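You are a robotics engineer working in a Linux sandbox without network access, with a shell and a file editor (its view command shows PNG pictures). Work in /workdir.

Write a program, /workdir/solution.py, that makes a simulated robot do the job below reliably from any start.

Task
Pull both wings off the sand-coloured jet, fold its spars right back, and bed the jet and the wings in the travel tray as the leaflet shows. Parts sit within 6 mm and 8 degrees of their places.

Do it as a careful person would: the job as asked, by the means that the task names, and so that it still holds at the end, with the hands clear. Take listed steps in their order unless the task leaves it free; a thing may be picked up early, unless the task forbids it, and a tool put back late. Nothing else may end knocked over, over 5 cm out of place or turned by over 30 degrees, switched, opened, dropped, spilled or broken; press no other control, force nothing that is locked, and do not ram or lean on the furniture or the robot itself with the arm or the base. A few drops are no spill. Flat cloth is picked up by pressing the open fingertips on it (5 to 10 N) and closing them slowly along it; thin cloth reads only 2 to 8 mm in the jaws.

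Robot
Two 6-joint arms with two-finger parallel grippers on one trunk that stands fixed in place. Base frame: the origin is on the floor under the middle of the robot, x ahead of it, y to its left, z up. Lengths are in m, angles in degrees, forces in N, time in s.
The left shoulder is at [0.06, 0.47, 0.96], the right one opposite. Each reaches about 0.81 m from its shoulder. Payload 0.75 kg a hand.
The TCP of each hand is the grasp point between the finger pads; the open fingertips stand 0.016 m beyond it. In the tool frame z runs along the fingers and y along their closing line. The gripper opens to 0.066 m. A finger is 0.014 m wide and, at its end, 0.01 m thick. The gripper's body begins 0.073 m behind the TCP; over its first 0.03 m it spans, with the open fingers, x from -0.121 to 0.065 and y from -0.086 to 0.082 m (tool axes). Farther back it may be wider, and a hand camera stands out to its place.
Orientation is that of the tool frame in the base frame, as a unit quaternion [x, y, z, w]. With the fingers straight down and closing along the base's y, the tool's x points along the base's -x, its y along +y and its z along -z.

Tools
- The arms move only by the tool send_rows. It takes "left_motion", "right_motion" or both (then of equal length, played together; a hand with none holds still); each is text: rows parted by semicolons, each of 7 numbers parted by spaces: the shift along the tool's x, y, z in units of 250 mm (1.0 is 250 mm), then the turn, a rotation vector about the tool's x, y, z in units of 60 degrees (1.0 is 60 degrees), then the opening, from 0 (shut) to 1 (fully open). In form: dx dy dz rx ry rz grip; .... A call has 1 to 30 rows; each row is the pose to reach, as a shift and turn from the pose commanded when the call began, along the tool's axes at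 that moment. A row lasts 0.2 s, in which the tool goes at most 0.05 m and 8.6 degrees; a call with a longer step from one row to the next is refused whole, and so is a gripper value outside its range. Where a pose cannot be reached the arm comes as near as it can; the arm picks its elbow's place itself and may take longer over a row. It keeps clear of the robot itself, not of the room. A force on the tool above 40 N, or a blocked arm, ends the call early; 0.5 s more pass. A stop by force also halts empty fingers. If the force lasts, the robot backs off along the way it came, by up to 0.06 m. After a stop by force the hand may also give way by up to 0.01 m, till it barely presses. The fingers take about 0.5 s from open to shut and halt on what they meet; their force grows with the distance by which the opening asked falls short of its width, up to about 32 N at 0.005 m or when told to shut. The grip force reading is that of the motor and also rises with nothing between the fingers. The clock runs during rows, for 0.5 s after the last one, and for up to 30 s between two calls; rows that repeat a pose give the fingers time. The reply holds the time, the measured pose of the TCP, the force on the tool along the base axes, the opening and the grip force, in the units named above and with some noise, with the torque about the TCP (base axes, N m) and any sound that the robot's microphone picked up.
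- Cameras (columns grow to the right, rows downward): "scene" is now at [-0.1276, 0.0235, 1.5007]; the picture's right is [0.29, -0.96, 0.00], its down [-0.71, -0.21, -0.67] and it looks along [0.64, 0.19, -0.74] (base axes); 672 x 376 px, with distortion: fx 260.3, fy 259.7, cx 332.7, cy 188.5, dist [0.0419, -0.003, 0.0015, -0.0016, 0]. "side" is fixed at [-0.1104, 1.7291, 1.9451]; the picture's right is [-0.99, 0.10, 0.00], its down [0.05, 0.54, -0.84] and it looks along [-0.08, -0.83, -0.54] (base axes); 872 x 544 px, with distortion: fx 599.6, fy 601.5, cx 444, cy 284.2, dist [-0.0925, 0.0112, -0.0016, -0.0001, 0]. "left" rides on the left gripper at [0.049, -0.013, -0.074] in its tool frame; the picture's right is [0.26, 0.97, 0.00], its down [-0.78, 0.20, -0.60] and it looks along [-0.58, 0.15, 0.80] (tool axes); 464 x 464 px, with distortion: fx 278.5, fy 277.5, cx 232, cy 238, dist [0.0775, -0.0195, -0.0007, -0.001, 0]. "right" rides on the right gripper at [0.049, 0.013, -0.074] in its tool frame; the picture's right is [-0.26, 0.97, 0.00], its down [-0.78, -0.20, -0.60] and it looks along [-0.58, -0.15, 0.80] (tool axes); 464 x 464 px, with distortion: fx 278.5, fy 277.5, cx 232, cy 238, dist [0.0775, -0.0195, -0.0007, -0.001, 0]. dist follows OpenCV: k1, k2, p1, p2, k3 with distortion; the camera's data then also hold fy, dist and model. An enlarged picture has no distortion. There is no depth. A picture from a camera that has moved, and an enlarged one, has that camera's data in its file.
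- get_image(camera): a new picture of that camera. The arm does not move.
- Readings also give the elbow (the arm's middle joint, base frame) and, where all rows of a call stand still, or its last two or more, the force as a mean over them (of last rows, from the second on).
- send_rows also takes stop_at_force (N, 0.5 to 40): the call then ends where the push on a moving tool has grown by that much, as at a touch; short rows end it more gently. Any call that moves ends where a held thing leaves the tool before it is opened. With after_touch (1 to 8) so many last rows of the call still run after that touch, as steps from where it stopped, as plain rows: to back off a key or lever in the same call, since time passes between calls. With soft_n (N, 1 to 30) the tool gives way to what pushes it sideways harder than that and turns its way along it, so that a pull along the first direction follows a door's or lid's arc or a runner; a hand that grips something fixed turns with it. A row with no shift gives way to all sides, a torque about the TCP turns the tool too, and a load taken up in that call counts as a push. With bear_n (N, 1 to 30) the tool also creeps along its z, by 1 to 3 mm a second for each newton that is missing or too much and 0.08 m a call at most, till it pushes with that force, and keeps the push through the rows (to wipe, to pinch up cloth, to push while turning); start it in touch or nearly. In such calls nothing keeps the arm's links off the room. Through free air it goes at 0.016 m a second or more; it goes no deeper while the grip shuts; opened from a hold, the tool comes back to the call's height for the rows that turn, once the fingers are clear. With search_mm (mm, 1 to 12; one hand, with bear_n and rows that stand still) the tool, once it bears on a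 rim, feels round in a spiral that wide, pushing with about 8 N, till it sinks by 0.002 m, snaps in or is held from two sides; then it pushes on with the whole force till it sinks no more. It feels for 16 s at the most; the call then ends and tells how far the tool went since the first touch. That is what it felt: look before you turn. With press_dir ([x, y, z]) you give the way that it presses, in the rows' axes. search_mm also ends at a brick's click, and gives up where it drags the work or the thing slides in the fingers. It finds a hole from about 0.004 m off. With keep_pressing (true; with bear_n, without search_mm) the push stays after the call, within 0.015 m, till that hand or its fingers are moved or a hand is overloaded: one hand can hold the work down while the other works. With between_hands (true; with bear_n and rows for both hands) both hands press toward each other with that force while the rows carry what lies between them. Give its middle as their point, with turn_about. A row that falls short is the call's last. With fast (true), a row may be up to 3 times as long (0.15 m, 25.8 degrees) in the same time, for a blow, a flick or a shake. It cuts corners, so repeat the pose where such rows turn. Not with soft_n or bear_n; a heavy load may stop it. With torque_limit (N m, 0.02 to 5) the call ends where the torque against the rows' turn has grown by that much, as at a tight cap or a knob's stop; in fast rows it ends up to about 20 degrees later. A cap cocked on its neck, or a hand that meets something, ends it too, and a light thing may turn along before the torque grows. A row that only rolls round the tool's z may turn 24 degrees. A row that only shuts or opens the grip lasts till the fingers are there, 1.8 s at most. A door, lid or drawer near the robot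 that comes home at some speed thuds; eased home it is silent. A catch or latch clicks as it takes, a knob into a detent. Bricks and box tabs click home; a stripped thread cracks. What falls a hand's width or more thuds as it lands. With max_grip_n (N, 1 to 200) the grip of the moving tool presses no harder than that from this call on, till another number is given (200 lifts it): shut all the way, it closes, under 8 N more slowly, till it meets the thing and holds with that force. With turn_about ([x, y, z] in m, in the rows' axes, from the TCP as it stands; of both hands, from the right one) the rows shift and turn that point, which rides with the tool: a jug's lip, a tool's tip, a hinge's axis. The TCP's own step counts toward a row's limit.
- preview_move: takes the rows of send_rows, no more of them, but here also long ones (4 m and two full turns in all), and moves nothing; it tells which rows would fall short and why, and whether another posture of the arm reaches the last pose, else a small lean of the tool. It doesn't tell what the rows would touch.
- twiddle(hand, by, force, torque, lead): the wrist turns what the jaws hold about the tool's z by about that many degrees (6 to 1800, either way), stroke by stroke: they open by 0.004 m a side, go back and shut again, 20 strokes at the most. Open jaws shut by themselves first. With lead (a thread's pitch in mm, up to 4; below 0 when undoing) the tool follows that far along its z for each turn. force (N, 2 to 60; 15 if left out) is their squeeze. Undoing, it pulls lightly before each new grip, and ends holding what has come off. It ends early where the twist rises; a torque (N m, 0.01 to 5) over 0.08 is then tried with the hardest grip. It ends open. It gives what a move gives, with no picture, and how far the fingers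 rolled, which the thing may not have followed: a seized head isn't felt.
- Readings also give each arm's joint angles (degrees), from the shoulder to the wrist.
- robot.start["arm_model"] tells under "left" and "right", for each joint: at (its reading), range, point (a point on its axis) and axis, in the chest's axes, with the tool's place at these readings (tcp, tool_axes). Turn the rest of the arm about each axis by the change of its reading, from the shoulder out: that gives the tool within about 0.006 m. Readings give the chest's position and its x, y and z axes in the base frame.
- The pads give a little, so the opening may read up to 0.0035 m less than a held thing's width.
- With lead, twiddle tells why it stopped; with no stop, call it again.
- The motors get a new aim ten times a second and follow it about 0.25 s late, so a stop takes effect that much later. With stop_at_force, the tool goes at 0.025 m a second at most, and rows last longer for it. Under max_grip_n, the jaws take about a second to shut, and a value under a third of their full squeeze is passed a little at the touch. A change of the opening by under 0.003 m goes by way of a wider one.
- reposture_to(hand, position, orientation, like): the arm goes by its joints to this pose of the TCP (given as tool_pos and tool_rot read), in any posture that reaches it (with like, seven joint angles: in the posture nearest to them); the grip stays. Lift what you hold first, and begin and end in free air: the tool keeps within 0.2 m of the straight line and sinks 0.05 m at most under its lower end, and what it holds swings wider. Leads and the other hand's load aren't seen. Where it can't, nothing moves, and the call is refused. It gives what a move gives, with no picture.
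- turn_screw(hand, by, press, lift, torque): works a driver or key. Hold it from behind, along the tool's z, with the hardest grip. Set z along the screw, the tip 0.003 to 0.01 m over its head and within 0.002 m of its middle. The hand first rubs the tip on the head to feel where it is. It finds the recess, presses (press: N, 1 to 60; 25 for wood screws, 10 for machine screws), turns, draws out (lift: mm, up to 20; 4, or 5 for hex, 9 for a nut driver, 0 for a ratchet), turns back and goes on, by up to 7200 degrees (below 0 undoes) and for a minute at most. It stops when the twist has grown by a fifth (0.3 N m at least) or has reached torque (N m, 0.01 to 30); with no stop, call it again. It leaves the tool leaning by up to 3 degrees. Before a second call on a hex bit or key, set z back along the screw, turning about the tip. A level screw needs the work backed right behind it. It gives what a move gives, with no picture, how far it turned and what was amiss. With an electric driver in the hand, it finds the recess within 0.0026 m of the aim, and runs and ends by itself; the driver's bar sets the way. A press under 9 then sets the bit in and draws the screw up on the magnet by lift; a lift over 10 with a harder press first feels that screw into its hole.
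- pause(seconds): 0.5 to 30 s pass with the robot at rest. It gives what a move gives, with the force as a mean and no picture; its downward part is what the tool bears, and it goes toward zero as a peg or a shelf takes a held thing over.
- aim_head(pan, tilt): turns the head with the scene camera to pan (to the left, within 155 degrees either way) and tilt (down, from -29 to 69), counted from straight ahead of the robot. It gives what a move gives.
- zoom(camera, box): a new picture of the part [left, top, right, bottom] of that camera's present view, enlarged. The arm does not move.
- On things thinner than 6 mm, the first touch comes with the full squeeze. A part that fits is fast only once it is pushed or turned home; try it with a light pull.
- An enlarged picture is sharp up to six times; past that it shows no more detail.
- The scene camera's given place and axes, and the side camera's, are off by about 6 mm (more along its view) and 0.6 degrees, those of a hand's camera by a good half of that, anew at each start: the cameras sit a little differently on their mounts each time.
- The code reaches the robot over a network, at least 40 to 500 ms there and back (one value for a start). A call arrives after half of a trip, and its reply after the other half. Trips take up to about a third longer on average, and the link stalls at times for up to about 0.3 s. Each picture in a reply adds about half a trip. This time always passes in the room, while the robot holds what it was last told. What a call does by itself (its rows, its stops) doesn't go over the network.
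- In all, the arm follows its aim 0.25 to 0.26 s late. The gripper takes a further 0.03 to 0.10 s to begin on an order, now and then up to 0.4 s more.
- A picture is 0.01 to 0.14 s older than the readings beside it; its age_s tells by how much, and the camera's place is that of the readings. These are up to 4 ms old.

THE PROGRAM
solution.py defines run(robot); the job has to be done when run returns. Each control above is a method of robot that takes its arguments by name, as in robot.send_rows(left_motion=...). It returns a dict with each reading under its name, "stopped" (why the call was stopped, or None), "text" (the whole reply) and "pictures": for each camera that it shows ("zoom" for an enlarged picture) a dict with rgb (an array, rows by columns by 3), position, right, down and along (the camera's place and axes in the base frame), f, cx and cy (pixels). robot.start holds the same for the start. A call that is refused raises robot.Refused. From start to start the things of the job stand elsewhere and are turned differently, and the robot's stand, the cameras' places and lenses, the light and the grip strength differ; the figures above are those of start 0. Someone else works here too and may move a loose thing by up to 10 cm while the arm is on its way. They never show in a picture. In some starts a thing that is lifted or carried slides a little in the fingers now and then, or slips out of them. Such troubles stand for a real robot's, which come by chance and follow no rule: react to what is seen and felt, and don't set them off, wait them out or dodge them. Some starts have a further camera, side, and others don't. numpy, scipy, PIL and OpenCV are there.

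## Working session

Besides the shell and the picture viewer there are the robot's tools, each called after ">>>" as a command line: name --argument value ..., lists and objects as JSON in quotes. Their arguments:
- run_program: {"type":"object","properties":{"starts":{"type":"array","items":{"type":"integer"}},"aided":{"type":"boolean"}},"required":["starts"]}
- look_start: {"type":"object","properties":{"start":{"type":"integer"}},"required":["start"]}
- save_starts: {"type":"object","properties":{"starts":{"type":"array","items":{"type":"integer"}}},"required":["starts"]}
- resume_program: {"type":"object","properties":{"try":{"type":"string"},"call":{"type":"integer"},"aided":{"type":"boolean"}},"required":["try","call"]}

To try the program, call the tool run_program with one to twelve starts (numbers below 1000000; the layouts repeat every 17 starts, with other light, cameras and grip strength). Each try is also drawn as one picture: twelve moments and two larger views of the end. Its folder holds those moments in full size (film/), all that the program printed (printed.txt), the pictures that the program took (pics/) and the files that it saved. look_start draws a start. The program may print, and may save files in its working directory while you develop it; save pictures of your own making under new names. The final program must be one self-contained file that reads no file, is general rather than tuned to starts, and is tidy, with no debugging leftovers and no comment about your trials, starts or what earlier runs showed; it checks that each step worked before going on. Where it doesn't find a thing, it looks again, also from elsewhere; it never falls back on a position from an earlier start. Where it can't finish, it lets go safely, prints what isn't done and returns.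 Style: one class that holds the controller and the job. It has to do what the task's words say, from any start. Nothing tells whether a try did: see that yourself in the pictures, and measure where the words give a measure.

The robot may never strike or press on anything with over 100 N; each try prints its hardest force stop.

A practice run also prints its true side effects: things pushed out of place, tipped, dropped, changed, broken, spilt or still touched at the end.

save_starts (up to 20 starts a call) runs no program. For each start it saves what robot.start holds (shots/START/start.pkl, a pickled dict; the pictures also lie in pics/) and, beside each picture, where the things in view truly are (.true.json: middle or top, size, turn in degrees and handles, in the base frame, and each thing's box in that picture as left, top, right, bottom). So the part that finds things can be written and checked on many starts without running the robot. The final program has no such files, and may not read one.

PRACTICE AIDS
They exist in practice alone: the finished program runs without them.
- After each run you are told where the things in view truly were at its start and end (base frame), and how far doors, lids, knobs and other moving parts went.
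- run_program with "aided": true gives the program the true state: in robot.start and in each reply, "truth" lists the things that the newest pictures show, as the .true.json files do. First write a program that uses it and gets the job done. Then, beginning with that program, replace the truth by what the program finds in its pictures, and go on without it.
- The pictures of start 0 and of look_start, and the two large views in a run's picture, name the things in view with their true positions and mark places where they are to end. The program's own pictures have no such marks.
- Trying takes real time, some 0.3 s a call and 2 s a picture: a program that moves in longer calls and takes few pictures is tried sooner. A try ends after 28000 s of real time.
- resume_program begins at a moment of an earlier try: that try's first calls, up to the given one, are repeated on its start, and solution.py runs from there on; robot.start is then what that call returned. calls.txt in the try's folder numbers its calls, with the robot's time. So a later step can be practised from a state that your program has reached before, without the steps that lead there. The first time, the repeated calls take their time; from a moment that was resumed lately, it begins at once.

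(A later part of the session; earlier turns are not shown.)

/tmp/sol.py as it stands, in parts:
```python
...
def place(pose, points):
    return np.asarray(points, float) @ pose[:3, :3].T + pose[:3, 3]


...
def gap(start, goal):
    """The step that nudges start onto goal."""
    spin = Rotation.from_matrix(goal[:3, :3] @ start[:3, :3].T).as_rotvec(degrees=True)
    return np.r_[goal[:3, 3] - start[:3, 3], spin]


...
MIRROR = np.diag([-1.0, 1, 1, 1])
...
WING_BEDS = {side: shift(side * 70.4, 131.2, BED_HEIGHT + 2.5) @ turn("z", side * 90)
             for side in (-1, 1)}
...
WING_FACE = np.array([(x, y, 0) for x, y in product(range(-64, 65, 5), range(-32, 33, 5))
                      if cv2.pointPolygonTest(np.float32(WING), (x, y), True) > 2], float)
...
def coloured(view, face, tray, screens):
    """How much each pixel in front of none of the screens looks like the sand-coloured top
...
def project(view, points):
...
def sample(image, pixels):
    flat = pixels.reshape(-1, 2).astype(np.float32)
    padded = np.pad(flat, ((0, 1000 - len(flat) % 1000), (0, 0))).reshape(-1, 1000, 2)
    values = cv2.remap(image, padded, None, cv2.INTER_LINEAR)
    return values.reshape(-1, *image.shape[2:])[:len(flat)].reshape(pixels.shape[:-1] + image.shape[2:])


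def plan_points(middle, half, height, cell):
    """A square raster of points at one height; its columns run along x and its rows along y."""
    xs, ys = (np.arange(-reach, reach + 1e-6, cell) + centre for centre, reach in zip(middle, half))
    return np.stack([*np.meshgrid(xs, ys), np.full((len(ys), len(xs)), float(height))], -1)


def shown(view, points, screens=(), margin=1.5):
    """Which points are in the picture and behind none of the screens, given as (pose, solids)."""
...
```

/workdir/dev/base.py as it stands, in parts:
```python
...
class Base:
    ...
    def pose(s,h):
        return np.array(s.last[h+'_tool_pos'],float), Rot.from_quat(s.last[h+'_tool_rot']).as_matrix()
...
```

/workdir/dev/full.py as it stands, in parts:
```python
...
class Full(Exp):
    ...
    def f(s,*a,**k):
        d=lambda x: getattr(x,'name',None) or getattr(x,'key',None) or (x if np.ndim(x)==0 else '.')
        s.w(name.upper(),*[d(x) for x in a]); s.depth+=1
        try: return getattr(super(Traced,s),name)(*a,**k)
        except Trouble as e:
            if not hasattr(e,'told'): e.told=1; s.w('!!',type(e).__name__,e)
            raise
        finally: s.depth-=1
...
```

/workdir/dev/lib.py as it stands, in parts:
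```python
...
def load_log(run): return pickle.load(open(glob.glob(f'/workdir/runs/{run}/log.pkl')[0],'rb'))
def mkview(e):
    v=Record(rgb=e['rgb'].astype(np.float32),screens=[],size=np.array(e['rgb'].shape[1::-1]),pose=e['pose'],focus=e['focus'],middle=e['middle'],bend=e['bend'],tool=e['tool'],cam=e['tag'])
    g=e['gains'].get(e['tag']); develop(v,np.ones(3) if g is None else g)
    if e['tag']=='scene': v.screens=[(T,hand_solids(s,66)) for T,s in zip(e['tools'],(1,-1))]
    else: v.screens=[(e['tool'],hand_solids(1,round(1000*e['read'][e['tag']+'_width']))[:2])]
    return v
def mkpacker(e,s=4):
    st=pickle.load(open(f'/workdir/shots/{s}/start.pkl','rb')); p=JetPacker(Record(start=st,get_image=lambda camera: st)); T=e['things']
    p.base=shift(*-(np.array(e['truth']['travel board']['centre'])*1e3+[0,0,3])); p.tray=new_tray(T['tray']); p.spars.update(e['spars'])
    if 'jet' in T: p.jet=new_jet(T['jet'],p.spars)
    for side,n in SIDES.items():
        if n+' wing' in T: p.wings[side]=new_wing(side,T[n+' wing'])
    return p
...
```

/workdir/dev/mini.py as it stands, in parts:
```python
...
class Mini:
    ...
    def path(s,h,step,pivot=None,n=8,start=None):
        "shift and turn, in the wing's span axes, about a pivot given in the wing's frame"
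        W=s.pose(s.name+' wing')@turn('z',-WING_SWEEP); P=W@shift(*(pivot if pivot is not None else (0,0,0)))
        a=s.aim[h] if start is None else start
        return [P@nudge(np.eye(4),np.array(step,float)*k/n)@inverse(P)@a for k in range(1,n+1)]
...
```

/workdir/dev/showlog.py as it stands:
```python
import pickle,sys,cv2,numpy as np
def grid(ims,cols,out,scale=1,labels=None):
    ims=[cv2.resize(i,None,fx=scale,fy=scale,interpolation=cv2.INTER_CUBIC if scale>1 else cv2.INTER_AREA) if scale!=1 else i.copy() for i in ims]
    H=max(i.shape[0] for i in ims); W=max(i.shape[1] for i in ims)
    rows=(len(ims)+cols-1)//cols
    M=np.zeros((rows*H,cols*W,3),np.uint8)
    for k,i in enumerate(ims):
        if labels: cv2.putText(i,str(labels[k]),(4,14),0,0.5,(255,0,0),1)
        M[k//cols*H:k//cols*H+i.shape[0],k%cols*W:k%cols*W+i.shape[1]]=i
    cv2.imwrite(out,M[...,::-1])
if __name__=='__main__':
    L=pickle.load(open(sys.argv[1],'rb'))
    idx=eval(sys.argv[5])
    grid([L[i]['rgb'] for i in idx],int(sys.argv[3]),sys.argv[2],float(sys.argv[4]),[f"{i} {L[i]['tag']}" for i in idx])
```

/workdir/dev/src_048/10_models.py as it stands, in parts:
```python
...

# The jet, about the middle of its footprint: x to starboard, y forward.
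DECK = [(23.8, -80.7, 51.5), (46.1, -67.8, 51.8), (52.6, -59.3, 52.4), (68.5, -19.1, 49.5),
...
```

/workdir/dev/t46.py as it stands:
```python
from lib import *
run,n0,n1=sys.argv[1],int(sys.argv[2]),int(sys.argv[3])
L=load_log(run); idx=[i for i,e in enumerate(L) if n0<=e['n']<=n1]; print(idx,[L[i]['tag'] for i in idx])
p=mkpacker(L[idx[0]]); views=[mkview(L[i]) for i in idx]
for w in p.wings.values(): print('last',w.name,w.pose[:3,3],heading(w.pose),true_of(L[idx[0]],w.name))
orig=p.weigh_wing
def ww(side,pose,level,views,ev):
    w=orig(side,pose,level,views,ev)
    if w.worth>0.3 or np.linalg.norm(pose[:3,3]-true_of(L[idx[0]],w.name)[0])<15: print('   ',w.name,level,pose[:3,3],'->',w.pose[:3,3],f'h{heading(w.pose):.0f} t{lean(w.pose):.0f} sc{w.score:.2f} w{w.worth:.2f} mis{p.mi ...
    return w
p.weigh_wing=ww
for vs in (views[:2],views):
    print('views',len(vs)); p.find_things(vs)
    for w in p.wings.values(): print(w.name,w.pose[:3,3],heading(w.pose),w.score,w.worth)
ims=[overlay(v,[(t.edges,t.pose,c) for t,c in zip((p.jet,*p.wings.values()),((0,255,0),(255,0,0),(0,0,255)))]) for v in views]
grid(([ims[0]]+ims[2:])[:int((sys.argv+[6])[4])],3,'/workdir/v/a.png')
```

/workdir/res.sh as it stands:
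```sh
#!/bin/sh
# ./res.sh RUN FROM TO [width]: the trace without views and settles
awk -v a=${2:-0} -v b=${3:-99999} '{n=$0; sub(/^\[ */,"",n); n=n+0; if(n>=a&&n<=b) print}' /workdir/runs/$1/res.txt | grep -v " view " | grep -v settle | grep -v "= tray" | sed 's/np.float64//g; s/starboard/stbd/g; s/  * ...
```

```bash
cd /workdir; grep -E "  = |^\[ *[0-9]+ +[0-9]+s\] [A-Z_]+ " runs/048_start48/res.txt | grep -v "= tray\|SURVEY" | sed 's/np.float64//g; s/starboard/stbd/g; s/  */ /g; s/\[ /[/g; s/ [0-9]*s\]/]/' | cut -c1-135 | head -64
```

```text
[92] = jet [107.3 272.7 0.4] h-33.2 t0.3 | err [-0.7 0.5 0.4] dh-0.2 tt0
[92] = port wing [-112.6 156.4 2.8] h-20.8 t0.2 | err [-0.6 0.4 -0.2] dh0.2 tt0 level1 sc0.74 w11.82
[92] = spars {-1: (0.0), 1: 0.0} [0.0, 0.0] ['the port spar is not folded', 'the stbd spar is not folded', 'the jet is not in its bed',
[114] = jet [108.1 272.2 -0.8] h-33.3 t0.7 | err [-0.1 0.8 -0.8] dh-0.3 tt0
[114] = port wing [-112.5 156.4 2.7] h-20.7 t0.1 | err [-0.5 0.4 -0.3] dh0.3 tt0 level1 sc0.61 w6.27
[114] = spars {-1: (0.0), 1: 0.0} [0.0, 0.0] ['the port spar is not folded', 'the stbd spar is not folded', 'the jet is not in its bed'
[136] = jet [108. 272.2 -0.8] h-33.3 t0.7 | err [-0.1 0.8 -0.8] dh-0.3 tt0
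[136] = port wing [-112.5 156.4 2.8] h-20.7 t0.1 | err [-0.5 0.4 -0.2] dh0.3 tt0 level1 sc0.65 w6.60
[136] = spars {-1: (0.0), 1: 0.0} [0.0, 0.0] ['the port spar is not folded', 'the stbd spar is not folded', 'the jet is not in its bed'
[136] FOLD -1
[179] = jet [107. 271.8 0. ] h-30.6 t0.3 | err [0.1 0.5 0. ] dh0.4 tt0
[179] = port wing [-112.6 156.3 2.7] h-20.7 t0.1 | err [-0.6 0.3 -0.3] dh0.3 tt0 level1 sc0.63 w6.47
[179] = stbd wing [161.3 155. 2.5] h5.8 t0.1 | err [0.3 1. -0.5] dh0.8 tt0 level1 sc0.51 w1.22
[179] = spars {-1: (48.5), 1: 0.0} [48.0, 0.0] ['the stbd spar is not folded', 'the jet is not in its bed', 'the port wing is not in it
[179] FOLD 1
[221] = jet [107. 271.8 0. ] h-30.6 t0.3 | err [0.1 0.5 0. ] dh0.4 tt0
[221] = port wing [-112.4 156.4 2.8] h-20.7 t0.1 | err [-0.4 0.4 -0.2] dh0.3 tt0 level1 sc0.67 w6.76
[221] = stbd wing [161.3 155.2 2.7] h5.7 t0.0 | err [0.3 1.2 -0.3] dh0.7 tt0 level1 sc0.57 w0.92
[221] = spars {-1: (48.5), 1: (44.5)} [48.0, 45.1] ['the stbd spar is not folded', 'the jet is not in its bed', 'the port wing is not i
[221] FOLD 1
[261] = jet [107. 271.9 -0. ] h-30.6 t0.3 | err [0.1 0.6 -0. ] dh0.4 tt0
[261] = port wing [-112.5 156.4 2.7] h-20.7 t0.1 | err [-0.5 0.4 -0.3] dh0.3 tt0 level1 sc0.63 w6.49
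[261] = stbd wing [161.3 155.2 2.7] h5.7 t0.0 | err [0.3 1.2 -0.3] dh0.7 tt0 level1 sc0.55 w0.87
[261] = spars {-1: (48.5), 1: (47.0)} [48.0, 47.5] ['the jet is not in its bed', 'the port wing is not in its bed', 'the stbd wing is n
[261] STOW jet
[309] = jet [-77.4 159.6 -1.3] h-75.6 t0.7 | err [-1.6 0.2 -1.3] dh-0.6 tt0
[309] = stbd wing [161.4 154.8 3.1] h5.1 t0.1 | err [0.4 0.8 0.1] dh0.1 tt0 level1 sc0.70 w6.01
[309] = port wing [-180.5 104.7 0.4] h-110.7 t14.6 | err [-68.5 -51.3 -2.6] dh-89.7 tt0 level0 sc0.48 w0.33
[309] = spars {-1: (49.0), 1: (47.0)} [48.0, 47.4] ['the jet is not in its bed', 'the port wing is not in its bed', 'the stbd wing is n
[309] STOW jet
[396] = jet [-17.3 -213.7 6. ] h0.2 t2.1 | err [1. -3. -1.] dh0.2 tt1
[396] = stbd wing [161.4 154.8 3.1] h5.2 t0.1 | err [0.4 0.8 0.1] dh0.2 tt0 level1 sc0.70 w6.02
[396] = port wing [-112.4 156.5 2.8] h-20.7 t0.1 | err [-0.4 0.5 -0.2] dh0.3 tt0 level1 sc0.69 w7.19
[396] = spars {-1: (45.5), 1: (45.0)} [48.0, 47.4] ['the port spar is not folded', 'the stbd spar is not folded', 'the port wing is not
[396] FOLD -1
[427] = jet [-17.4 -213.9 6. ] h0.6 t2.1 | err [0.9 -3.2 -1. ] dh-0.4 tt1
[427] = port wing [-112.4 156.5 2.8] h-20.7 t0.1 | err [-0.4 0.5 -0.2] dh0.3 tt0 level1 sc0.69 w7.05
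[427] = stbd wing [161.4 154.8 3.1] h5.2 t0.1 | err [0.4 0.8 0.1] dh0.2 tt0 level1 sc0.70 w6.04
[427] = spars {-1: (45.5), 1: (45.0)} [48.0, 47.4] ['the port spar is not folded', 'the stbd spar is not folded', 'the port wing is not
[427] FOLD -1
[457] = jet [-17.4 -215.7 5.9] h2.1 t2.8 | err [1.8 -2.8 -2.1] dh0.1 tt2
[457] = port wing [-112.4 156.5 2.7] h-20.7 t0.1 | err [-0.4 0.5 -0.3] dh0.3 tt0 level1 sc0.69 w7.23
[457] = stbd wing [161.4 154.8 3.1] h5.2 t0.1 | err [0.4 0.8 0.1] dh0.2 tt0 level1 sc0.70 w5.98
[457] = spars {-1: (45.5), 1: (45.0)} [48.0, 47.4] ['the stbd spar is not folded', 'the jet is not in its bed', 'the port wing is not i
[457] FOLD 1
[489] = jet [-20.6 -216.7 6.1] h-1.5 t1.6 | err [0.6 -2.2 0.1] dh0.5 tt0
[489] = port wing [-112.4 156.5 2.8] h-20.7 t0.1 | err [-0.4 0.5 -0.2] dh0.3 tt0 level1 sc0.69 w7.23
[489] = stbd wing [161.4 154.8 3.1] h5.2 t0.1 | err [0.4 0.8 0.1] dh0.2 tt0 level1 sc0.71 w6.05
[489] = spars {-1: (45.5), 1: (45.5)} [48.0, 48.0] ['the port wing is not in its bed', 'the stbd wing is not in its bed']
[489] STOW stbd wing
[530] = jet [-20.6 -216.7 6.1] h-1.5 t1.6 | err [0.7 -2.2 0.1] dh0.5 tt0
[530] = stbd wing [-124.1 59.5 2.8] h15.1 t0.1 | err [-1.1 0.5 -0.2] dh0.1 tt0 level1 sc0.68 w10.26
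[530] = port wing [-112.3 156.5 2.8] h-20.8 t0.1 | err [-0.3 0.5 -0.2] dh0.2 tt0 level1 sc0.72 w8.54
[530] = spars {-1: (45.5), 1: (45.5)} [48.0, 48.0] ['the port wing is not in its bed', 'the stbd wing is not in its bed']
[530] STOW stbd wing
[615] = jet [-20.1 -216.5 6.1] h-1.5 t1.5 | err [0.1 -3. 0.1] dh0.5 tt0
[615] = port wing [-112.5 156.4 2.7] h-20.7 t0.1 | err [-0.5 0.4 -0.3] dh0.3 tt0 level1 sc0.63 w6.60
[615] = spars {-1: (45.5), 1: (45.5)} [48.0, 48.0] ['the port wing is not in its bed', 'the stbd wing is not in its bed']
[637] = jet [-20.1 -216.5 6.2] h-1.5 t1.5 | err [0.1 -3. 0.2] dh0.5 tt0
[637] = port wing [-112.5 156.4 2.7] h-20.6 t0.1 | err [-0.5 0.4 -0.3] dh0.4 tt0 level1 sc0.63 w6.66
[637] = spars {-1: (45.5), 1: (45.5)} [48.0, 48.0] ['the port wing is not in its bed', 'the stbd wing is not in its bed']
[659] = jet [-20.2 -216.5 6.1] h-1.5 t1.5 | err [0. -3. 0.1] dh0.5 tt0
[659] = port wing [-112.4 156.4 2.7] h-20.6 t0.2 | err [-0.4 0.4 -0.3] dh0.4 tt0 level1 sc0.64 w6.82
[659] = spars {-1: (45.5), 1: (45.5)} [48.0, 48.0] ['the port wing is not in its bed', 'the stbd wing is not in its bed']
```

```bash
cd /workdir; cat > dev/t70.py <<'EOF'
from lib import *
L=load_log('048_start48')
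print([(i,e['n'],e['tag'][0]) for i,e in enumerate(L) if 515<=e['n']<=660 or e['n']<40])
print(L[-1]['gains'])
idx=[i for i,e in enumerate(L) if 636<=e['n']<=660]
ims=[L[i]['rgb'] for i in idx[:6]]
grid(ims,3,'/workdir/v/a.png')
EOF
cd dev; python3 t70.py
```

```text
[(0, 9, 's'), (1, 10, 's'), (2, 11, 's'), (3, 12, 's'), (4, 13, 's'), (5, 17, 'r'), (6, 21, 'r'), (7, 24, 'r'), (8, 30, 'l'), (9, 34, 'l'), (10, 37, 'l'), (138, 516, 's'), (139, 517, 's'), (140, 520, 'l'), (141, 523, 'l'), (142, 526, 'l'), (143, 530, 'l'), (144, 535, 'r'), (145, 538, 'r'), (146, 543, 'r'), (147, 546, 'r'), (148, 547, 's'), (149, 556, 'r'), (150, 562, 'r'), (151, 571, 'r'), (152, 580, 'r'), (153, 584, 'r'), (154, 593, 'r'), (155, 594, 's'), (156, 597, 's'), (157, 598, 's'), (158, 601, 'l'), (159, 605, 'l'), (160, 611, 'r'), (161, 615, 'r'), (162, 619, 's'), (163, 620, 's'), (164, 623, 'l'), (165, 627, 'l'), (166, 633, 'r'), (167, 637, 'r'), (168, 641, 's'), (169, 642, 's'), (170, 645, 'l'), (171, 649, 'l'), (172, 655, 'r'), (173, 659, 'r')]
{'scene': array([0.6 , 0.63, 0.63]), 'right': array([0.8 , 0.8 , 0.78]), 'left': array([1.04, 1.05, 1.03])}
```

View /workdir/v/a.png

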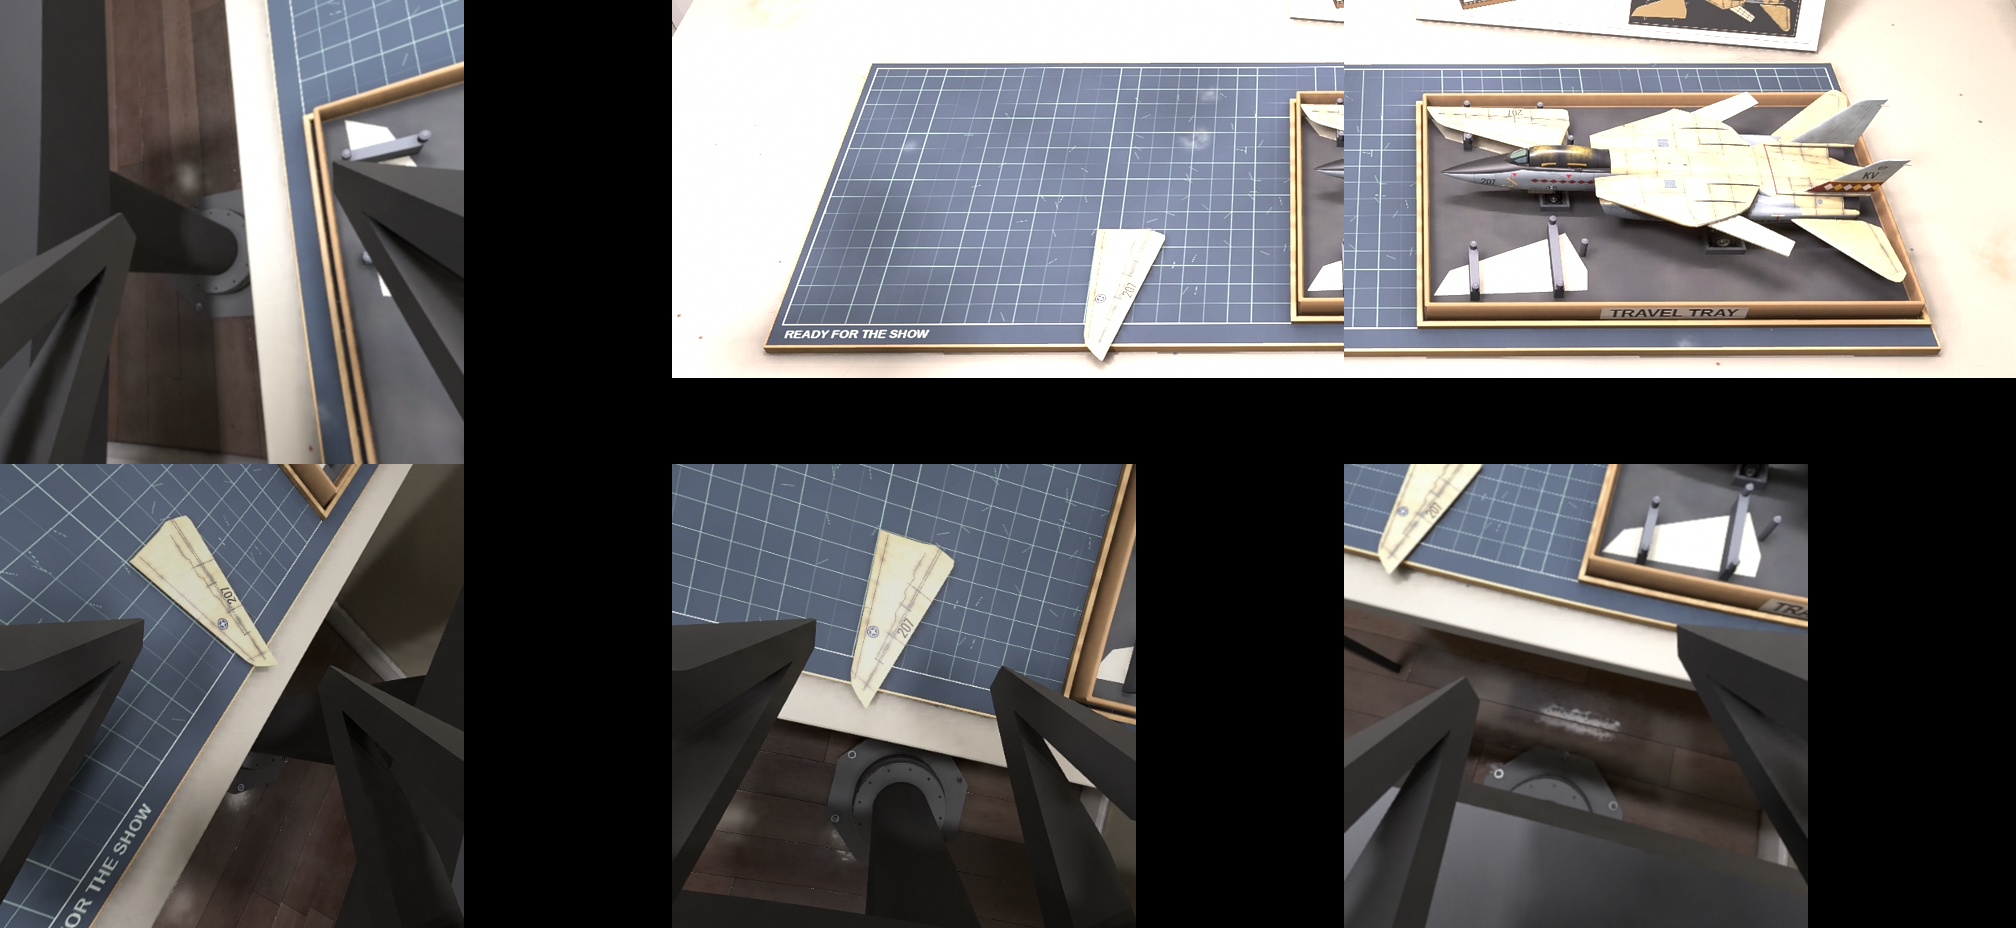

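```bash
cd /workdir/dev; timeout 500 python3 t46.py 048_start48 597 615 | cut -c1-170 | tail -30; cd ..; ./res.sh 048_start48 580 600 170 | head -20
```

```text
    port wing False [-192.26  -42.16    8.36] -> [-190.49  -33.38   10.41] h89 t32 sc0.40 w0.66 mis7.1
    port wing False [-192.26  -52.16    8.36] -> [-191.3   -49.41    9.22] h84 t30 sc0.42 w0.36 mis11.6
    port wing False [-192.26  -42.16    8.36] -> [-192.05  -42.37    9.74] h84 t29 sc0.42 w0.40 mis11.1
    port wing False [-178.17  -42.36   21.41] -> [-186.31  -42.18   16.5 ] h87 t58 sc0.27 w1.40 mis2.6
    port wing False [-188.17  -32.36   21.41] -> [-187.61  -31.09   23.69] h88 t51 sc0.37 w1.09 mis8.9
    port wing False [-188.17  -42.36   31.41] -> [-192.03  -39.62   30.92] h86 t51 sc0.37 w0.62 mis13.3
    port wing False [-188.17  -42.36   21.41] -> [-187.62  -36.85   23.73] h90 t51 sc0.36 w1.46 mis1.5
    port wing False [-188.17  -42.36   21.41] -> [-188.81  -36.23   20.53] h90 t58 sc0.30 w1.57 mis3.5
    port wing False [-188.17  -42.36   21.41] -> [-187.36  -43.01   23.54] h87 t52 sc0.36 w1.42 mis2.5
    port wing False [-188.17  -52.36   21.41] -> [-187.49  -47.33   23.75] h89 t52 sc0.37 w0.89 mis10.0
    port wing False [-188.17  -42.36   11.41] -> [-184.31  -42.37   13.84] h86 t57 sc0.18 w0.40 mis15.0
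    port wing False [-188.17  -42.36   21.41] -> [-187.36  -47.97   23.38] h79 t52 sc0.35 w0.48 mis14.6
    port wing False [-188.17  -42.36   21.41] -> [-188.91  -46.66   23.61] h81 t51 sc0.33 w1.19 mis7.2
    port wing False [-188.17  -42.36   21.41] -> [-189.11  -49.77   23.96] h81 t51 sc0.33 w1.21 mis6.8
starboard wing [-111.86  156.64    2.61] 159.4788218304879 0.8377702317508046 1.2839553534571173
port wing [-188.81  -36.23   20.53] 89.77674589696106 0.2966085632074371 1.567755047706353
views 6
    starboard wing True [ 52.19 -83.49  21.16] -> [ 53.81 -83.26  21.14] h91 t0 sc0.39 w-0.89 mis-0.1
    port wing False [-112.   156.     2.5] -> [-112.62  156.48    2.85] h-21 t1 sc0.62 w5.94 mis0.0
    port wing True [-112.   156.     2.5] -> [-112.47  156.39    2.71] h-21 t0 sc0.63 w6.60 mis0.1
    port wing False [-108.   156.     2.5] -> [-112.56  156.51    2.88] h-21 t1 sc0.63 w6.01 mis0.2
    port wing True [-108.   156.     2.5] -> [-112.46  156.41    2.74] h-21 t0 sc0.63 w6.60 mis0.2
    starboard wing False [-116.   140.     2.5] -> [-114.91  138.84    3.45] h-177 t2 sc0.35 w3.17 mis0.2
    starboard wing True [-116.   140.     2.5] -> [-117.24  138.82    2.41] h-177 t0 sc0.36 w3.65 mis0.1
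    starboard wing False [-112.   140.     2.5] -> [-112.54  141.05    2.08] h-164 t6 sc0.15 w0.59 mis3.0
    starboard wing True [-112.   140.     2.5] -> [-112.7   141.27    2.44] h-163 t0 sc0.15 w0.42 mis0.1
    starboard wing False [-100.   152.     2.5] -> [-101.2   152.68    2.73] h-15 t2 sc0.21 w0.69 mis1.4
    starboard wing True [-100.   152.     2.5] -> [-101.02  152.58    2.77] h-16 t0 sc0.21 w0.63 mis0.2
    starboard wing True [ 52.19 -83.49  21.16] -> [ 53.81 -83.26  21.14] h91 t0 sc0.39 w-0.89 mis-0.1
port wing [-112.47  156.39    2.71] -20.64838688264725 0.6294764867616854 6.604617176756035
[580 1809s] follow 0.89 n110 step[0.6 -0.6 -1.3 2.3 -1.5 -1.1] stbd wing [53.5 -85.1 27.9] h88.7 t2.5 | err [-1.5 -3.1 -1.1] dh-0.3 tt3
[584 1814s] follow 0.87 n108 step[-0.1 1.3 1.9 -2.1 1.1 1.2] stbd wing [53.4 -83.8 29.9] h89.8 t0.1 | err [-1.6 -2.8 -1.1] dh-0.2 tt2
[589 1823s] RELEASE right
[590 1825s] jaws 48.4 -> 48.2 gf 0.1 tool [57.8 -81.3 29.8] F[-4.2 -3.8 0.2]
[594 1829s] follow 0.77 n198 step[3.7 -0.9 1.9 -0. 2. -0.2] stbd wing [53.6 -81.4 23.2] h90.1 t1.9 | err [0.6 -1.4 1.2] dh0.1 tt0
[594 1829s] SURVEY .
```

```bash
cd /workdir; cat > dev/t70.py <<'EOF'
from lib import *
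L=load_log('048_start48')
for i in (156,157):
    e=L[i]; v=mkview(e); p=mkpacker(e)
    def st(name,pts):
        u=project(v,pts); ok=shown(v,pts)
        if ok.mean()<0.9: return
        c=sample(v.rgb,u); print(i,name,'rgb',np.percentile(c,[10,50,90],axis=0).round().astype(int).tolist(),'yel',np.percentile(sample(v.yellow,u),[10,50,90])*100,'glare',sample(v.glare,u).mean().round(2),'cov',[sample(coloured(v,f,p.tray.pose,[]),u).mean().round(2) for f in (1,-1)])
    st('stbd bed',place(p.tray.pose@WING_BEDS[1],WING_FACE))
    st('port bed',place(p.tray.pose@WING_BEDS[-1]@MIRROR,WING_FACE))
    st('port wing',place(p.wings[-1].pose@MIRROR,WING_FACE))
    st('table near',plan_points((-190,100),(5,60),-10,5).reshape(-1,3))
    st('table far',plan_points((200,250),(15,60),-10,5).reshape(-1,3))
    st('jet',place(p.jet.pose,plan_points((0,-20),(30,30),53,5).reshape(-1,3)))
    st('print',place(p.tray.pose,plan_points((-80,125),(8,15),7,3).reshape(-1,3)))
import os
rows=[]
for r in sorted(glob.glob('/workdir/runs/04[578]_start*')):
    try: g=pickle.load(open(r+'/state_'+str(max(int(f.split('_')[-1][:-4]) for f in glob.glob(r+'/state_*')))+'.pkl','rb'))['gains']
    except Exception as ex: continue
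    rows.append([g[k][1] for k in ('scene','left','right')])
print(np.sort(np.array(rows),0).T)
EOF
cd dev; python3 t70.py
```

```text
156 port wing rgb [[250, 245, 232], [255, 255, 253], [255, 255, 255]] yel [-0.05  0.29  2.24] glare 0.92 cov [np.float32(0.39), np.float32(0.4)]
156 table far rgb [[254, 254, 254], [255, 255, 255], [255, 255, 255]] yel [-0.08 -0.05  0.21] glare 1.0 cov [np.float32(0.0), np.float32(0.0)]
157 stbd bed rgb [[235, 225, 204], [255, 255, 247], [255, 255, 255]] yel [-0.02  1.6   4.15] glare 0.79 cov [np.float32(-0.13), np.float32(-0.2)]
157 port bed rgb [[129, 122, 127], [254, 254, 254], [255, 255, 255]] yel [-2.78 -0.07  0.12] glare 0.58 cov [np.float32(-0.42), np.float32(-0.27)]
157 jet rgb [[245, 243, 221], [255, 255, 239], [255, 255, 253]] yel [0.29 2.54 5.32] glare 0.87 cov [np.float32(-0.09), np.float32(-0.05)]
157 print rgb [[254, 254, 254], [255, 255, 255], [255, 255, 255]] yel [-0.09 -0.06 -0.03] glare 1.0 cov [np.float32(0.0), np.float32(0.0)]
[[0.63 0.88 0.94 0.97 0.97 0.98 0.98 0.99 0.99 1.   1.01 1.01 1.02 1.02 1.03 1.03 1.04 1.04 1.04 1.04 1.04 1.05 1.05 1.05 1.06 1.06 1.06 1.07 1.09 1.1  1.11 1.12 1.32 1.56 1.59]
 [0.64 0.79 0.8  0.85 0.86 0.86 0.86 0.87 0.87 0.88 0.9  0.9  0.94 0.95 0.99 1.   1.   1.02 1.04 1.04 1.04 1.04 1.05 1.05 1.1  1.1  1.13 1.14 1.14 1.19 1.22 1.26 1.27 1.39 1.4 ]
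 [0.73 0.77 0.78 0.8  0.8  0.81 0.82 0.83 0.83 0.84 0.85 0.89 0.89 0.91 0.91 0.92 0.93 0.93 0.94 0.96 0.98 0.98 0.99 1.01 1.04 1.05 1.08 1.08 1.09 1.12 1.15 1.16 1.16 1.17 1.3 ]]
```

```bash
cd /workdir; ./res.sh 048_start48 700 990 160 | grep -v "= jet\|= spars\|PICK\|SURVEY\|RELEASE\|RECOVER\|LIFT\|HOVER" | sed 's/step\[[^]]*\]//; s/ [0-9]*s\]/]/' | cut -c1-125 | head -70
```

```text
[702] = port wing [-121.4 78.2 2.6] h-105.1 t0.0 | err [-1.4 0.2 -0.4] dh-0.1 tt0 level1 sc0.65 w9.48
[702] STOW port wing
[702] plan port wing right (-1, -8, 18, 1) -> [-88.5 -83.4 21.4] h-90 t0 1.0s
[704] follow 0.81 n112  port wing [-121.3 78. 2.6] h-105.1 t0.3 | err [-1.3 0. -0.4] dh-0.1 tt0
[708] follow FAILED port wing [-121.3 78. 2.6] h-105.1 t0.3 | err [-82.3 -46. -0.4] dh9.9 tt0
[708] follow FAILED port wing [-121.3 78. 2.6] h-105.1 t0.3 | err [-82.3 -46. -0.4] dh9.9 tt0
[708] !! Trouble the port wing is not where it should be
[709] jaws 68.9 -> 66.0 gf 0.1 tool [-132.9 56.2 47.3] F[-1.3 -2.6 0.2]
[733] = port wing [-40.2 124. 2.7] h-114.7 t0.1 | err [-1.2 0. -0.3] dh0.3 tt0 level1 sc0.70 w6.96
[733] = stbd wing [54.5 -82.6 21.1] h89.9 t0.3 | err [1.5 -2.6 -0.9] dh-0.1 tt0 level1 sc0.49 w0.97
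[733] STOW port wing
[733] plan port wing left (-1, -8, 0, -1) -> [-120. 80. 2.5] h-105 t0 1.4s
[738] follow 0.86 n132  port wing [-40.5 123.9 3. ] h-114.7 t0.2 | err [-1.5 -0.1 -0. ] dh0.3 tt0
[740] follow 0.88 n127  port wing [-40.4 124.1 3. ] h-114.7 t0.3 | err [-1.4 0.1 -0. ] dh0.3 tt0
[744] jaws 0.0 -> 43.9 gf 18.7 tool [-48.6 118.6 16.8] F[0.2 1.4 1.6]
[746] follow 0.89 n121  port wing [-39.2 124.2 30.4] h-114.7 t0.7 | err [-1.2 0.2 0.4] dh0.3 tt0
[746] SET_WING_DOWN left .
[748] follow 0.82 n111  port wing [-124. 80.4 37.4] h-104.9 t0.4 | err [-2. 0.4 -0.6] dh0.1 tt1
[751] jaws 50.9 -> 50.8 gf 0.0 tool [-128.9 75.4 16.8] F[2.3 -4.5 -0.1]
[755] follow 0.84 n216  port wing [-121.2 81.3 3.3] h-104.9 t1.0 | err [-1.2 0.3 0.3] dh0.1 tt0
[776] = port wing [-120.8 81.5 2.7] h-105.0 t0.1 | err [-0.8 0.5 -0.3] dh-0.0 tt0 level1 sc0.66 w9.34
[797] = port wing [-120.7 81.6 2.7] h-105.0 t0.1 | err [-0.7 0.6 -0.3] dh-0.0 tt0 level1 sc0.66 w9.55
[818] = port wing [-120.8 81.5 2.7] h-105.0 t0.1 | err [-0.8 0.5 -0.3] dh-0.0 tt0 level1 sc0.64 w8.92
[818] STOW port wing
[818] plan port wing right (-1, -8, 25, -1) -> [-88.5 -83.4 21.3] h-90 t0 0.8s
[821] follow 0.83 n132  port wing [-121.3 81.5 3. ] h-105.1 t0.2 | err [-1.3 0.5 0. ] dh-0.1 tt0
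[824] follow 0.81 n123  port wing [-121.1 81.6 2.8] h-105.1 t0.1 | err [-1.1 0.6 -0.2] dh-0.1 tt0
[828] jaws 0.0 -> 45.4 gf 18.3 tool [-130.4 69.4 12.7] F[-1.7 -2.3 0.7]
[829] HALT right ['stopped in row 2 (right hand): the held thing left the tool; the commanded pose is now the measured one'] 
[829] !! Trouble the right arm halted: stopped in row 2 (right hand): the held thing left the tool; the commanded pose is now
[830] jaws 30.1 -> 30.6 gf 0.0 tool [-128.3 68.9 14.6] F[0.4 -0.3 -0.6]
[852] = port wing [-124.5 77. 2.6] h-102.9 t0.1 | err [-1.5 0. -0.4] dh0.1 tt0 level1 sc0.65 w9.10
[852] DRAG port wing
[858] follow 0.87 n139  port wing [-124.5 77. 2.5] h-102.9 t0.3 | err [-1.5 -0. -0.5] dh0.1 tt0
[859] jaws 0.0 -> 1.0 gf 0.1 tool [-131.5 108.7 90.9] F[-0.5 1. -0.7]
[885] = port wing [-85.4 114. 2.7] h-103.7 t0.0 | err [-1.4 0. -0.3] dh0.3 tt0 level1 sc0.67 w8.62
[885] STOW port wing
[885] plan port wing right (-1, -8, 33, -1) -> [-88.5 -83.4 21.3] h-90 t0 0.6s
[888] follow 0.85 n135  port wing [-85.6 113.9 3.3] h-103.9 t0.1 | err [-1.6 -0.1 0.3] dh0.1 tt0
[891] follow 0.84 n134  port wing [-85.6 113.5 3.4] h-104.0 t0.1 | err [-1.6 -0.5 0.4] dh0.0 tt0
[897] jaws 0.0 -> 21.2 gf 19.8 tool [-91.1 99.3 15.3] F[1.3 1.8 1.4]
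[897] !! Trouble the fingers missed the port wing
[898] jaws 28.2 -> 28.2 gf 0.6 tool [-93.6 100.3 14.7] F[1.3 1.7 0.8]
[921] = port wing [-89.1 103.7 2.6] h-101.5 t0.0 | err [-1.1 -0.3 -0.4] dh-0.5 tt0 level1 sc0.67 w8.93
[921] STOW port wing
[921] plan port wing right (-1, 5, 33, -1) -> [-88.5 -83.4 21.3] h-90 t0 0.7s
[924] follow 0.82 n119  port wing [-89.3 103.4 3.2] h-101.6 t0.1 | err [-1.3 -0.6 0.2] dh-0.6 tt0
[926] follow 0.81 n117  port wing [-89.3 103.3 3.3] h-101.6 t0.3 | err [-1.3 -0.7 0.3] dh-0.6 tt0
[930] jaws 0.0 -> 0.3 gf 17.8 tool [-94.6 102.7 15.6] F[3.9 5. 2.3]
[930] !! Trouble the fingers missed the port wing
[931] jaws 20.3 -> 20.1 gf 0.2 tool [-94.7 102.7 16. ] F[1.9 1.1 0. ]
[954] = port wing [-98.6 98. 2.7] h-94.0 t0.1 | err [-1.6 -0. -0.3] dh-0.0 tt0 level1 sc0.65 w8.84
[954] STOW port wing
[954] plan port wing right (-1, -8, 25, 1) -> [-88.5 -83.4 21.3] h-90 t0 0.8s
[956] follow 0.80 n115  port wing [-98.5 98.4 2.9] h-94.1 t0.4 | err [-1.5 0.4 -0.1] dh-0.1 tt0
[958] follow 0.82 n115  port wing [-98.7 98.4 2.6] h-93.9 t0.6 | err [-1.7 0.4 -0.4] dh0.1 tt0
[961] jaws 0.0 -> 37.8 gf 0.0 tool [-103.8 84.5 14. ] F[-3.7 -4.7 0.1]
[962] HALT right ['stopped in row 4 (right hand): the held thing left the tool; the commanded pose is now the measured one'] 
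[962] !! Trouble the right arm halted: stopped in row 4 (right hand): the held thing left the tool; the commanded pose is now
[963] jaws 20.0 -> 20.1 gf 0.2 tool [-102.4 85.2 21.8] F[4.4 5.5 -0.8]
[987] = port wing [-110.6 90.1 2.6] h-99.3 t0.1 | err [-1.6 0.1 -0.4] dh-0.3 tt0 level1 sc0.66 w9.05
[987] = stbd wing [54.2 -82.8 21.1] h90.0 t0.3 | err [1.2 -2.8 -0.9] dh0.0 tt0 level1 sc0.46 w0.49
[987] STOW port wing
[987] plan port wing right (-1, 5, 25, 1) -> [-88.5 -83.4 21.3] h-90 t0 0.7s
[989] follow 0.81 n127  port wing [-110.4 90.5 2.7] h-99.4 t0.3 | err [-1.4 0.5 -0.3] dh-0.4 tt0
```

```bash
cd /workdir; awk '{n=$0; sub(/^\[ */,"",n); n=n+0; if((n>=821&&n<=829)||(n>=888&&n<=897)||(n>=533&&n<=543)) print}' runs/048_start48/res.txt | sed 's/  */ /g; s/ [0-9]*s\]/]/' | cut -c1-150; grep -n "plan stbd\|plan starboard" runs/048_start48/res.txt | head -3;  cat dev/expbase.py | head -50; python3 - <<'EOF'
import sys; sys.path.insert(0,'/workdir/dev')
from lib import *
for r in ('048_start48','048_start37','048_start112'):
    d=pickle.load(open(sorted(glob.glob(f'/workdir/runs/{r}/state_*'),key=lambda f:int(f.split('_')[-1][:-4]))[-1],'rb'))
    for a in d['arms']: print(r,a.name,gap(a.mount,a.camera),a.errors[:15])
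EOF
```

```text
[533] PICK right starboard wing (1, 5, 25, 1)
[535] view 144 right ok 0.72 n166 [ 1. 0.5 1.2 0.2 -0.2 0.1]
[535] follow 0.88 n128 step[-0. -0. -0. -0. -0.1 -0.1] starboard wing [-124.2 59.4 2.8] h14.9 t0.1 | err [-1.2 0.4 -0.2] dh-0.1 tt0
[537] settle [-138.4 50.4 48.3] x2 miss [-0.1 0.2 0.3 0.1 0.1 0.1] F[ 1.9 2. -0.5]
[538] view 145 right ok 0.65 n73 [-0. 0.4 0.6 0.2 0. -0. ]
[538] follow 0.90 n123 step[-0.3 -0. -0. -0.1 -0. -0.1] starboard wing [-124.4 59.4 2.7] h14.8 t0.2 | err [-1.4 0.4 -0.3] dh-0.2 tt0
[539] settle [-129. 50.9 27.5] x1 miss [-0.9 -0.1 0.2 -0.1 0.1 -0. ] F[-1.8 -4. -0.5]
[541] jaws 0.0 -> 41.7 gf 18.6 tool [-123.5 52.4 10.9] F[ 1.8 3. -0.2]
[541] LIFT right 30
[543] view 146 right UNSURE 0.65 n16 [ 0.2 0.3 0.6 0. -0.1 0.1]
[543] follow 0.88 n109 step[-0. 2.2 29.9 -0.6 -0.1 -0. ] starboard wing [-124.4 61.6 32.6] h14.8 t0.8 | err [-1.4 0.6 -1.4] dh-0.2 tt1
[543] SET_WING_DOWN right .
[821] view 220 right ok 0.77 n183 [-0.1 0.8 1.4 0.2 -0. 0. ]
[821] follow 0.83 n132 step[-0.5 0. 0.3 -0.1 0. -0.1] port wing [-121.3 81.5 3. ] h-105.1 t0.2 | err [-1.3 0.5 0. ] dh-0.1 tt0
[823] settle [-131.2 54.1 48.7] x2 miss [-0.6 -0.8 -0.8 -0.3 0. 0.5] F[-0.5 -0.7 0.2]
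[824] view 221 right ok 0.77 n70 [ 0.2 0.6 -0. 0.2 -0. -0. ]
[824] follow 0.81 n123 step[ 0.2 0.1 -0.2 0. 0. -0. ] port wing [-121.1 81.6 2.8] h-105.1 t0.1 | err [-1.1 0.6 -0.2] dh-0.1 tt0
[826] settle [-130.4 63.9 27.7] x2 miss [-0.8 -0.3 -1.1 -0.3 0.1 0.1] F[-3.5 -3.2 -1.3]
[828] jaws 0.0 -> 45.4 gf 18.3 tool [-130.4 69.4 12.7] F[-1.7 -2.3 0.7]
[828] LIFT right 30
[829] HALT right ['stopped in row 2 (right hand): the held thing left the tool; the commanded pose is now the measured one'] [1.6 0.2 0.7]
[829] !! Trouble the right arm halted: stopped in row 2 (right hand): the held thing left the tool; the commanded pose is now the measured one
[829] RECOVER
[829] RELEASE right
[888] view 235 right ok 0.79 n165 [-0.1 0.7 1.9 0.2 0. 0. ]
[888] follow 0.85 n135 step[-0.3 -0.1 0.6 -0. 0. -0.2] port wing [-85.6 113.9 3.3] h-103.9 t0.1 | err [-1.6 -0.1 0.3] dh0.1 tt0
[890] settle [-95.2 80.1 46.1] x2 miss [-0.7 -0.6 -2.9 -0.4 0.1 -0.2] F[ 2.9 3.7 -0.4]
[891] view 236 right ok 0.78 n63 [ 0.4 0.5 0.4 0.1 -0. -0.1]
[891] follow 0.84 n134 step[ 0. -0.3 0.1 0. 0.1 -0. ] port wing [-85.6 113.5 3.4] h-104.0 t0.1 | err [-1.6 -0.5 0.4] dh0.0 tt0
[895] settle [-94.7 92.2 26.9] x4 miss [ 0.5 -1.1 -0.4 -0.2 -0.1 0.1] F[-2.4 -3.4 -0.1]
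[897] jaws 0.0 -> 21.2 gf 19.8 tool [-91.1 99.3 15.3] F[1.3 1.8 1.4]
[897] !! Trouble the fingers missed the port wing
[897] RECOVER
[897] RELEASE right
237:[489  1606s]   plan starboard wing left (1, -20, 33, 1) -> [-120.    60.     2.5] h15 t0 1.6s
269:[530  1719s]   plan starboard wing right (1, 5, 25, 1) -> [ 51.9 -83.5  21.2] h90 t0 0.9s
611:[1069  3331s]   plan starboard wing left (1, 5, -15, 1) -> [-120.    80.     2.5] h90 t0 2.2s


# ======== development only
import pickle
np.set_printoptions(precision=1, suppress=True, linewidth=200)
class Spy:
    def __init__(s, robot): s._r=robot; s.start=robot.start; s.Refused=robot.Refused; s.truth={}; s.note(robot.start); s.n=0
    def note(s, r):
        t=r.get('truth')
        if t: s.truth.update({x['name']:x for x in (t if isinstance(t,list) else t['things'])})
    def __getattr__(s, k):
        def f(**kw):
            r=getattr(s._r,k)(**kw); s.note(r); s.n+=1
            if r.get('stopped'): print('   STOPPED',s.n,k,r['stopped'],file=getattr(s,'__dict__').get('out'))
            if 'sound' in r.get('text',''): print('   SOUND',s.n,[l for l in r['text'].split('\n') if 'sound' in l],file=s.__dict__.get('out'))
            return r
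        return f
class Exp(JetPacker):
    def __init__(s, robot):
        s.log=[]; s.moves=[]; super().__init__(Spy(robot))
    def B(s): return np.array(s.robot.truth['travel board']['centre'])*1e3+[0,0,3]
    def tr(s, name):
        t=[v for k,v in s.robot.truth.items() if name in k][0]
        return np.array(t['centre'])*1e3-s.B(), t.get('yaw',0)+90, t.get('tilt',0), t.get('now')
    def tpose(s, name):
        c,yaw,_,_=s.tr(name)
        if name=='jet': c[2]-=50
        return shift(*c)@turn('z',yaw)
    def say(s, tag, arm=None):
        o=f'[{s.robot.n}] {tag}'
        if arm: T=s.tool(arm); o+=f' tool {T[:3,3]} F {s.force(arm)} w {s.width(arm):.1f} gf {s.reply[arm.name+"_gripper_force"]}'
        for k,t in s.robot.truth.items():
            if 'spar' in k: o+=f' | {k[0]}spar {t["now"]}'
            elif 'sand' in k: o+=f' | {k[14]} {np.round(np.array(t["centre"])*1e3-s.B()).astype(int)} {t["yaw"]+90:.0f} t{t["tilt"]}'
        print(o)
    def keep(s, view, tag):
        s.log.append(dict(tag=tag,n=s.robot.n,truth=dict(s.robot.truth),rgb=view.rgb.astype(np.uint8),pose=view.pose,focus=view.focus,middle=view.middle,bend=view.bend,tool=getattr(view,'tool',None),read={k:v for k,v in s.reply.items() if k not in('pictures','text','truth')},tools=[s.tool(s.left),s.tool(s.right)]))
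        return view
    def look(s, arm, tag):
        v=s.keep(s.hand_view(arm),tag); print(f'   look {len(s.log)-1} {tag} {v.fit.score:.2f} n{v.fit.support.sum():.0f}',v.fit.step); return v
    def scene(s, c, r, tag):
        return s.keep(s.scene_view(np.array(c)+[[x*r,y*r,0] for x in(-1,1) for y in(-1,1)]),tag)
    def save(s): pickle.dump(s.log,open('log.pkl','wb')); pickle.dump(s.moves,open('moves.pkl','wb'))
    def play(s, arm, aims, **k):
        a0=arm.aim; r0=s.reading(arm); ok=super().play(arm,aims,**k); J=lambda T: backward(inverse(arm.shoulder)@T)
        s.moves.append(dict(n=s.robot.n,arm=arm.name,aim0=J(a0),aim=J(arm.aim),read0=J(r0),read=s.joints(arm),rows=len(aims),F=s.force(arm),A=arm.aim,R=s.reading(arm))); return ok
def run(robot):
    e=Exp(robot)
    try: experiment(e)
    finally: e.save()
048_start48 left [-5.86 -0.88  1.07  0.06 -0.04 -0.01] [ 19.7    8.46 -13.37  -0.48  -0.72   0.53   0.52   0.95  -0.43  -2.67   1.46  -1.33   3.68   0.3    1.08]
048_start48 right [-3.66 -1.68  3.59  0.16 -0.01 -0.29] [ 11.16   3.21 -12.32  -0.11   0.23   0.11   0.11   0.    -0.32  -0.25  -1.45   0.71   0.53   2.68   8.12]
048_start37 left [-5.69  1.46  0.97 -0.08 -0.05  0.07] [-0.15  0.89 10.98 -0.03 -0.07 -0.95 -0.95  0.11 -0.06  4.44 -0.17 -1.98  4.06 -1.44 -1.26]
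048_start37 right [-6.01 -1.4  -4.96  0.09 -0.11 -0.03] [-19.27  -2.62  10.8    0.05  -0.12  -0.39  -0.39   0.16  -0.3    0.88  -2.69   2.18   4.11   1.43  -0.84]
048_start112 left [0. 0. 0. 0. 0. 0.] [ 7.89  8.78 -6.18  0.11 -0.16 -0.08 -0.09  0.25 -0.31  0.45  0.68 -0.33 -6.1   2.18  3.52]
048_start112 right [-6.2  -4.1   3.52  0.06 -0.08  0.04] [-4.86  1.22 -3.93  0.1   0.22 -0.39 -0.39  0.19 -0.62  2.62 -2.69 -3.81  4.6   0.81  0.43]
```

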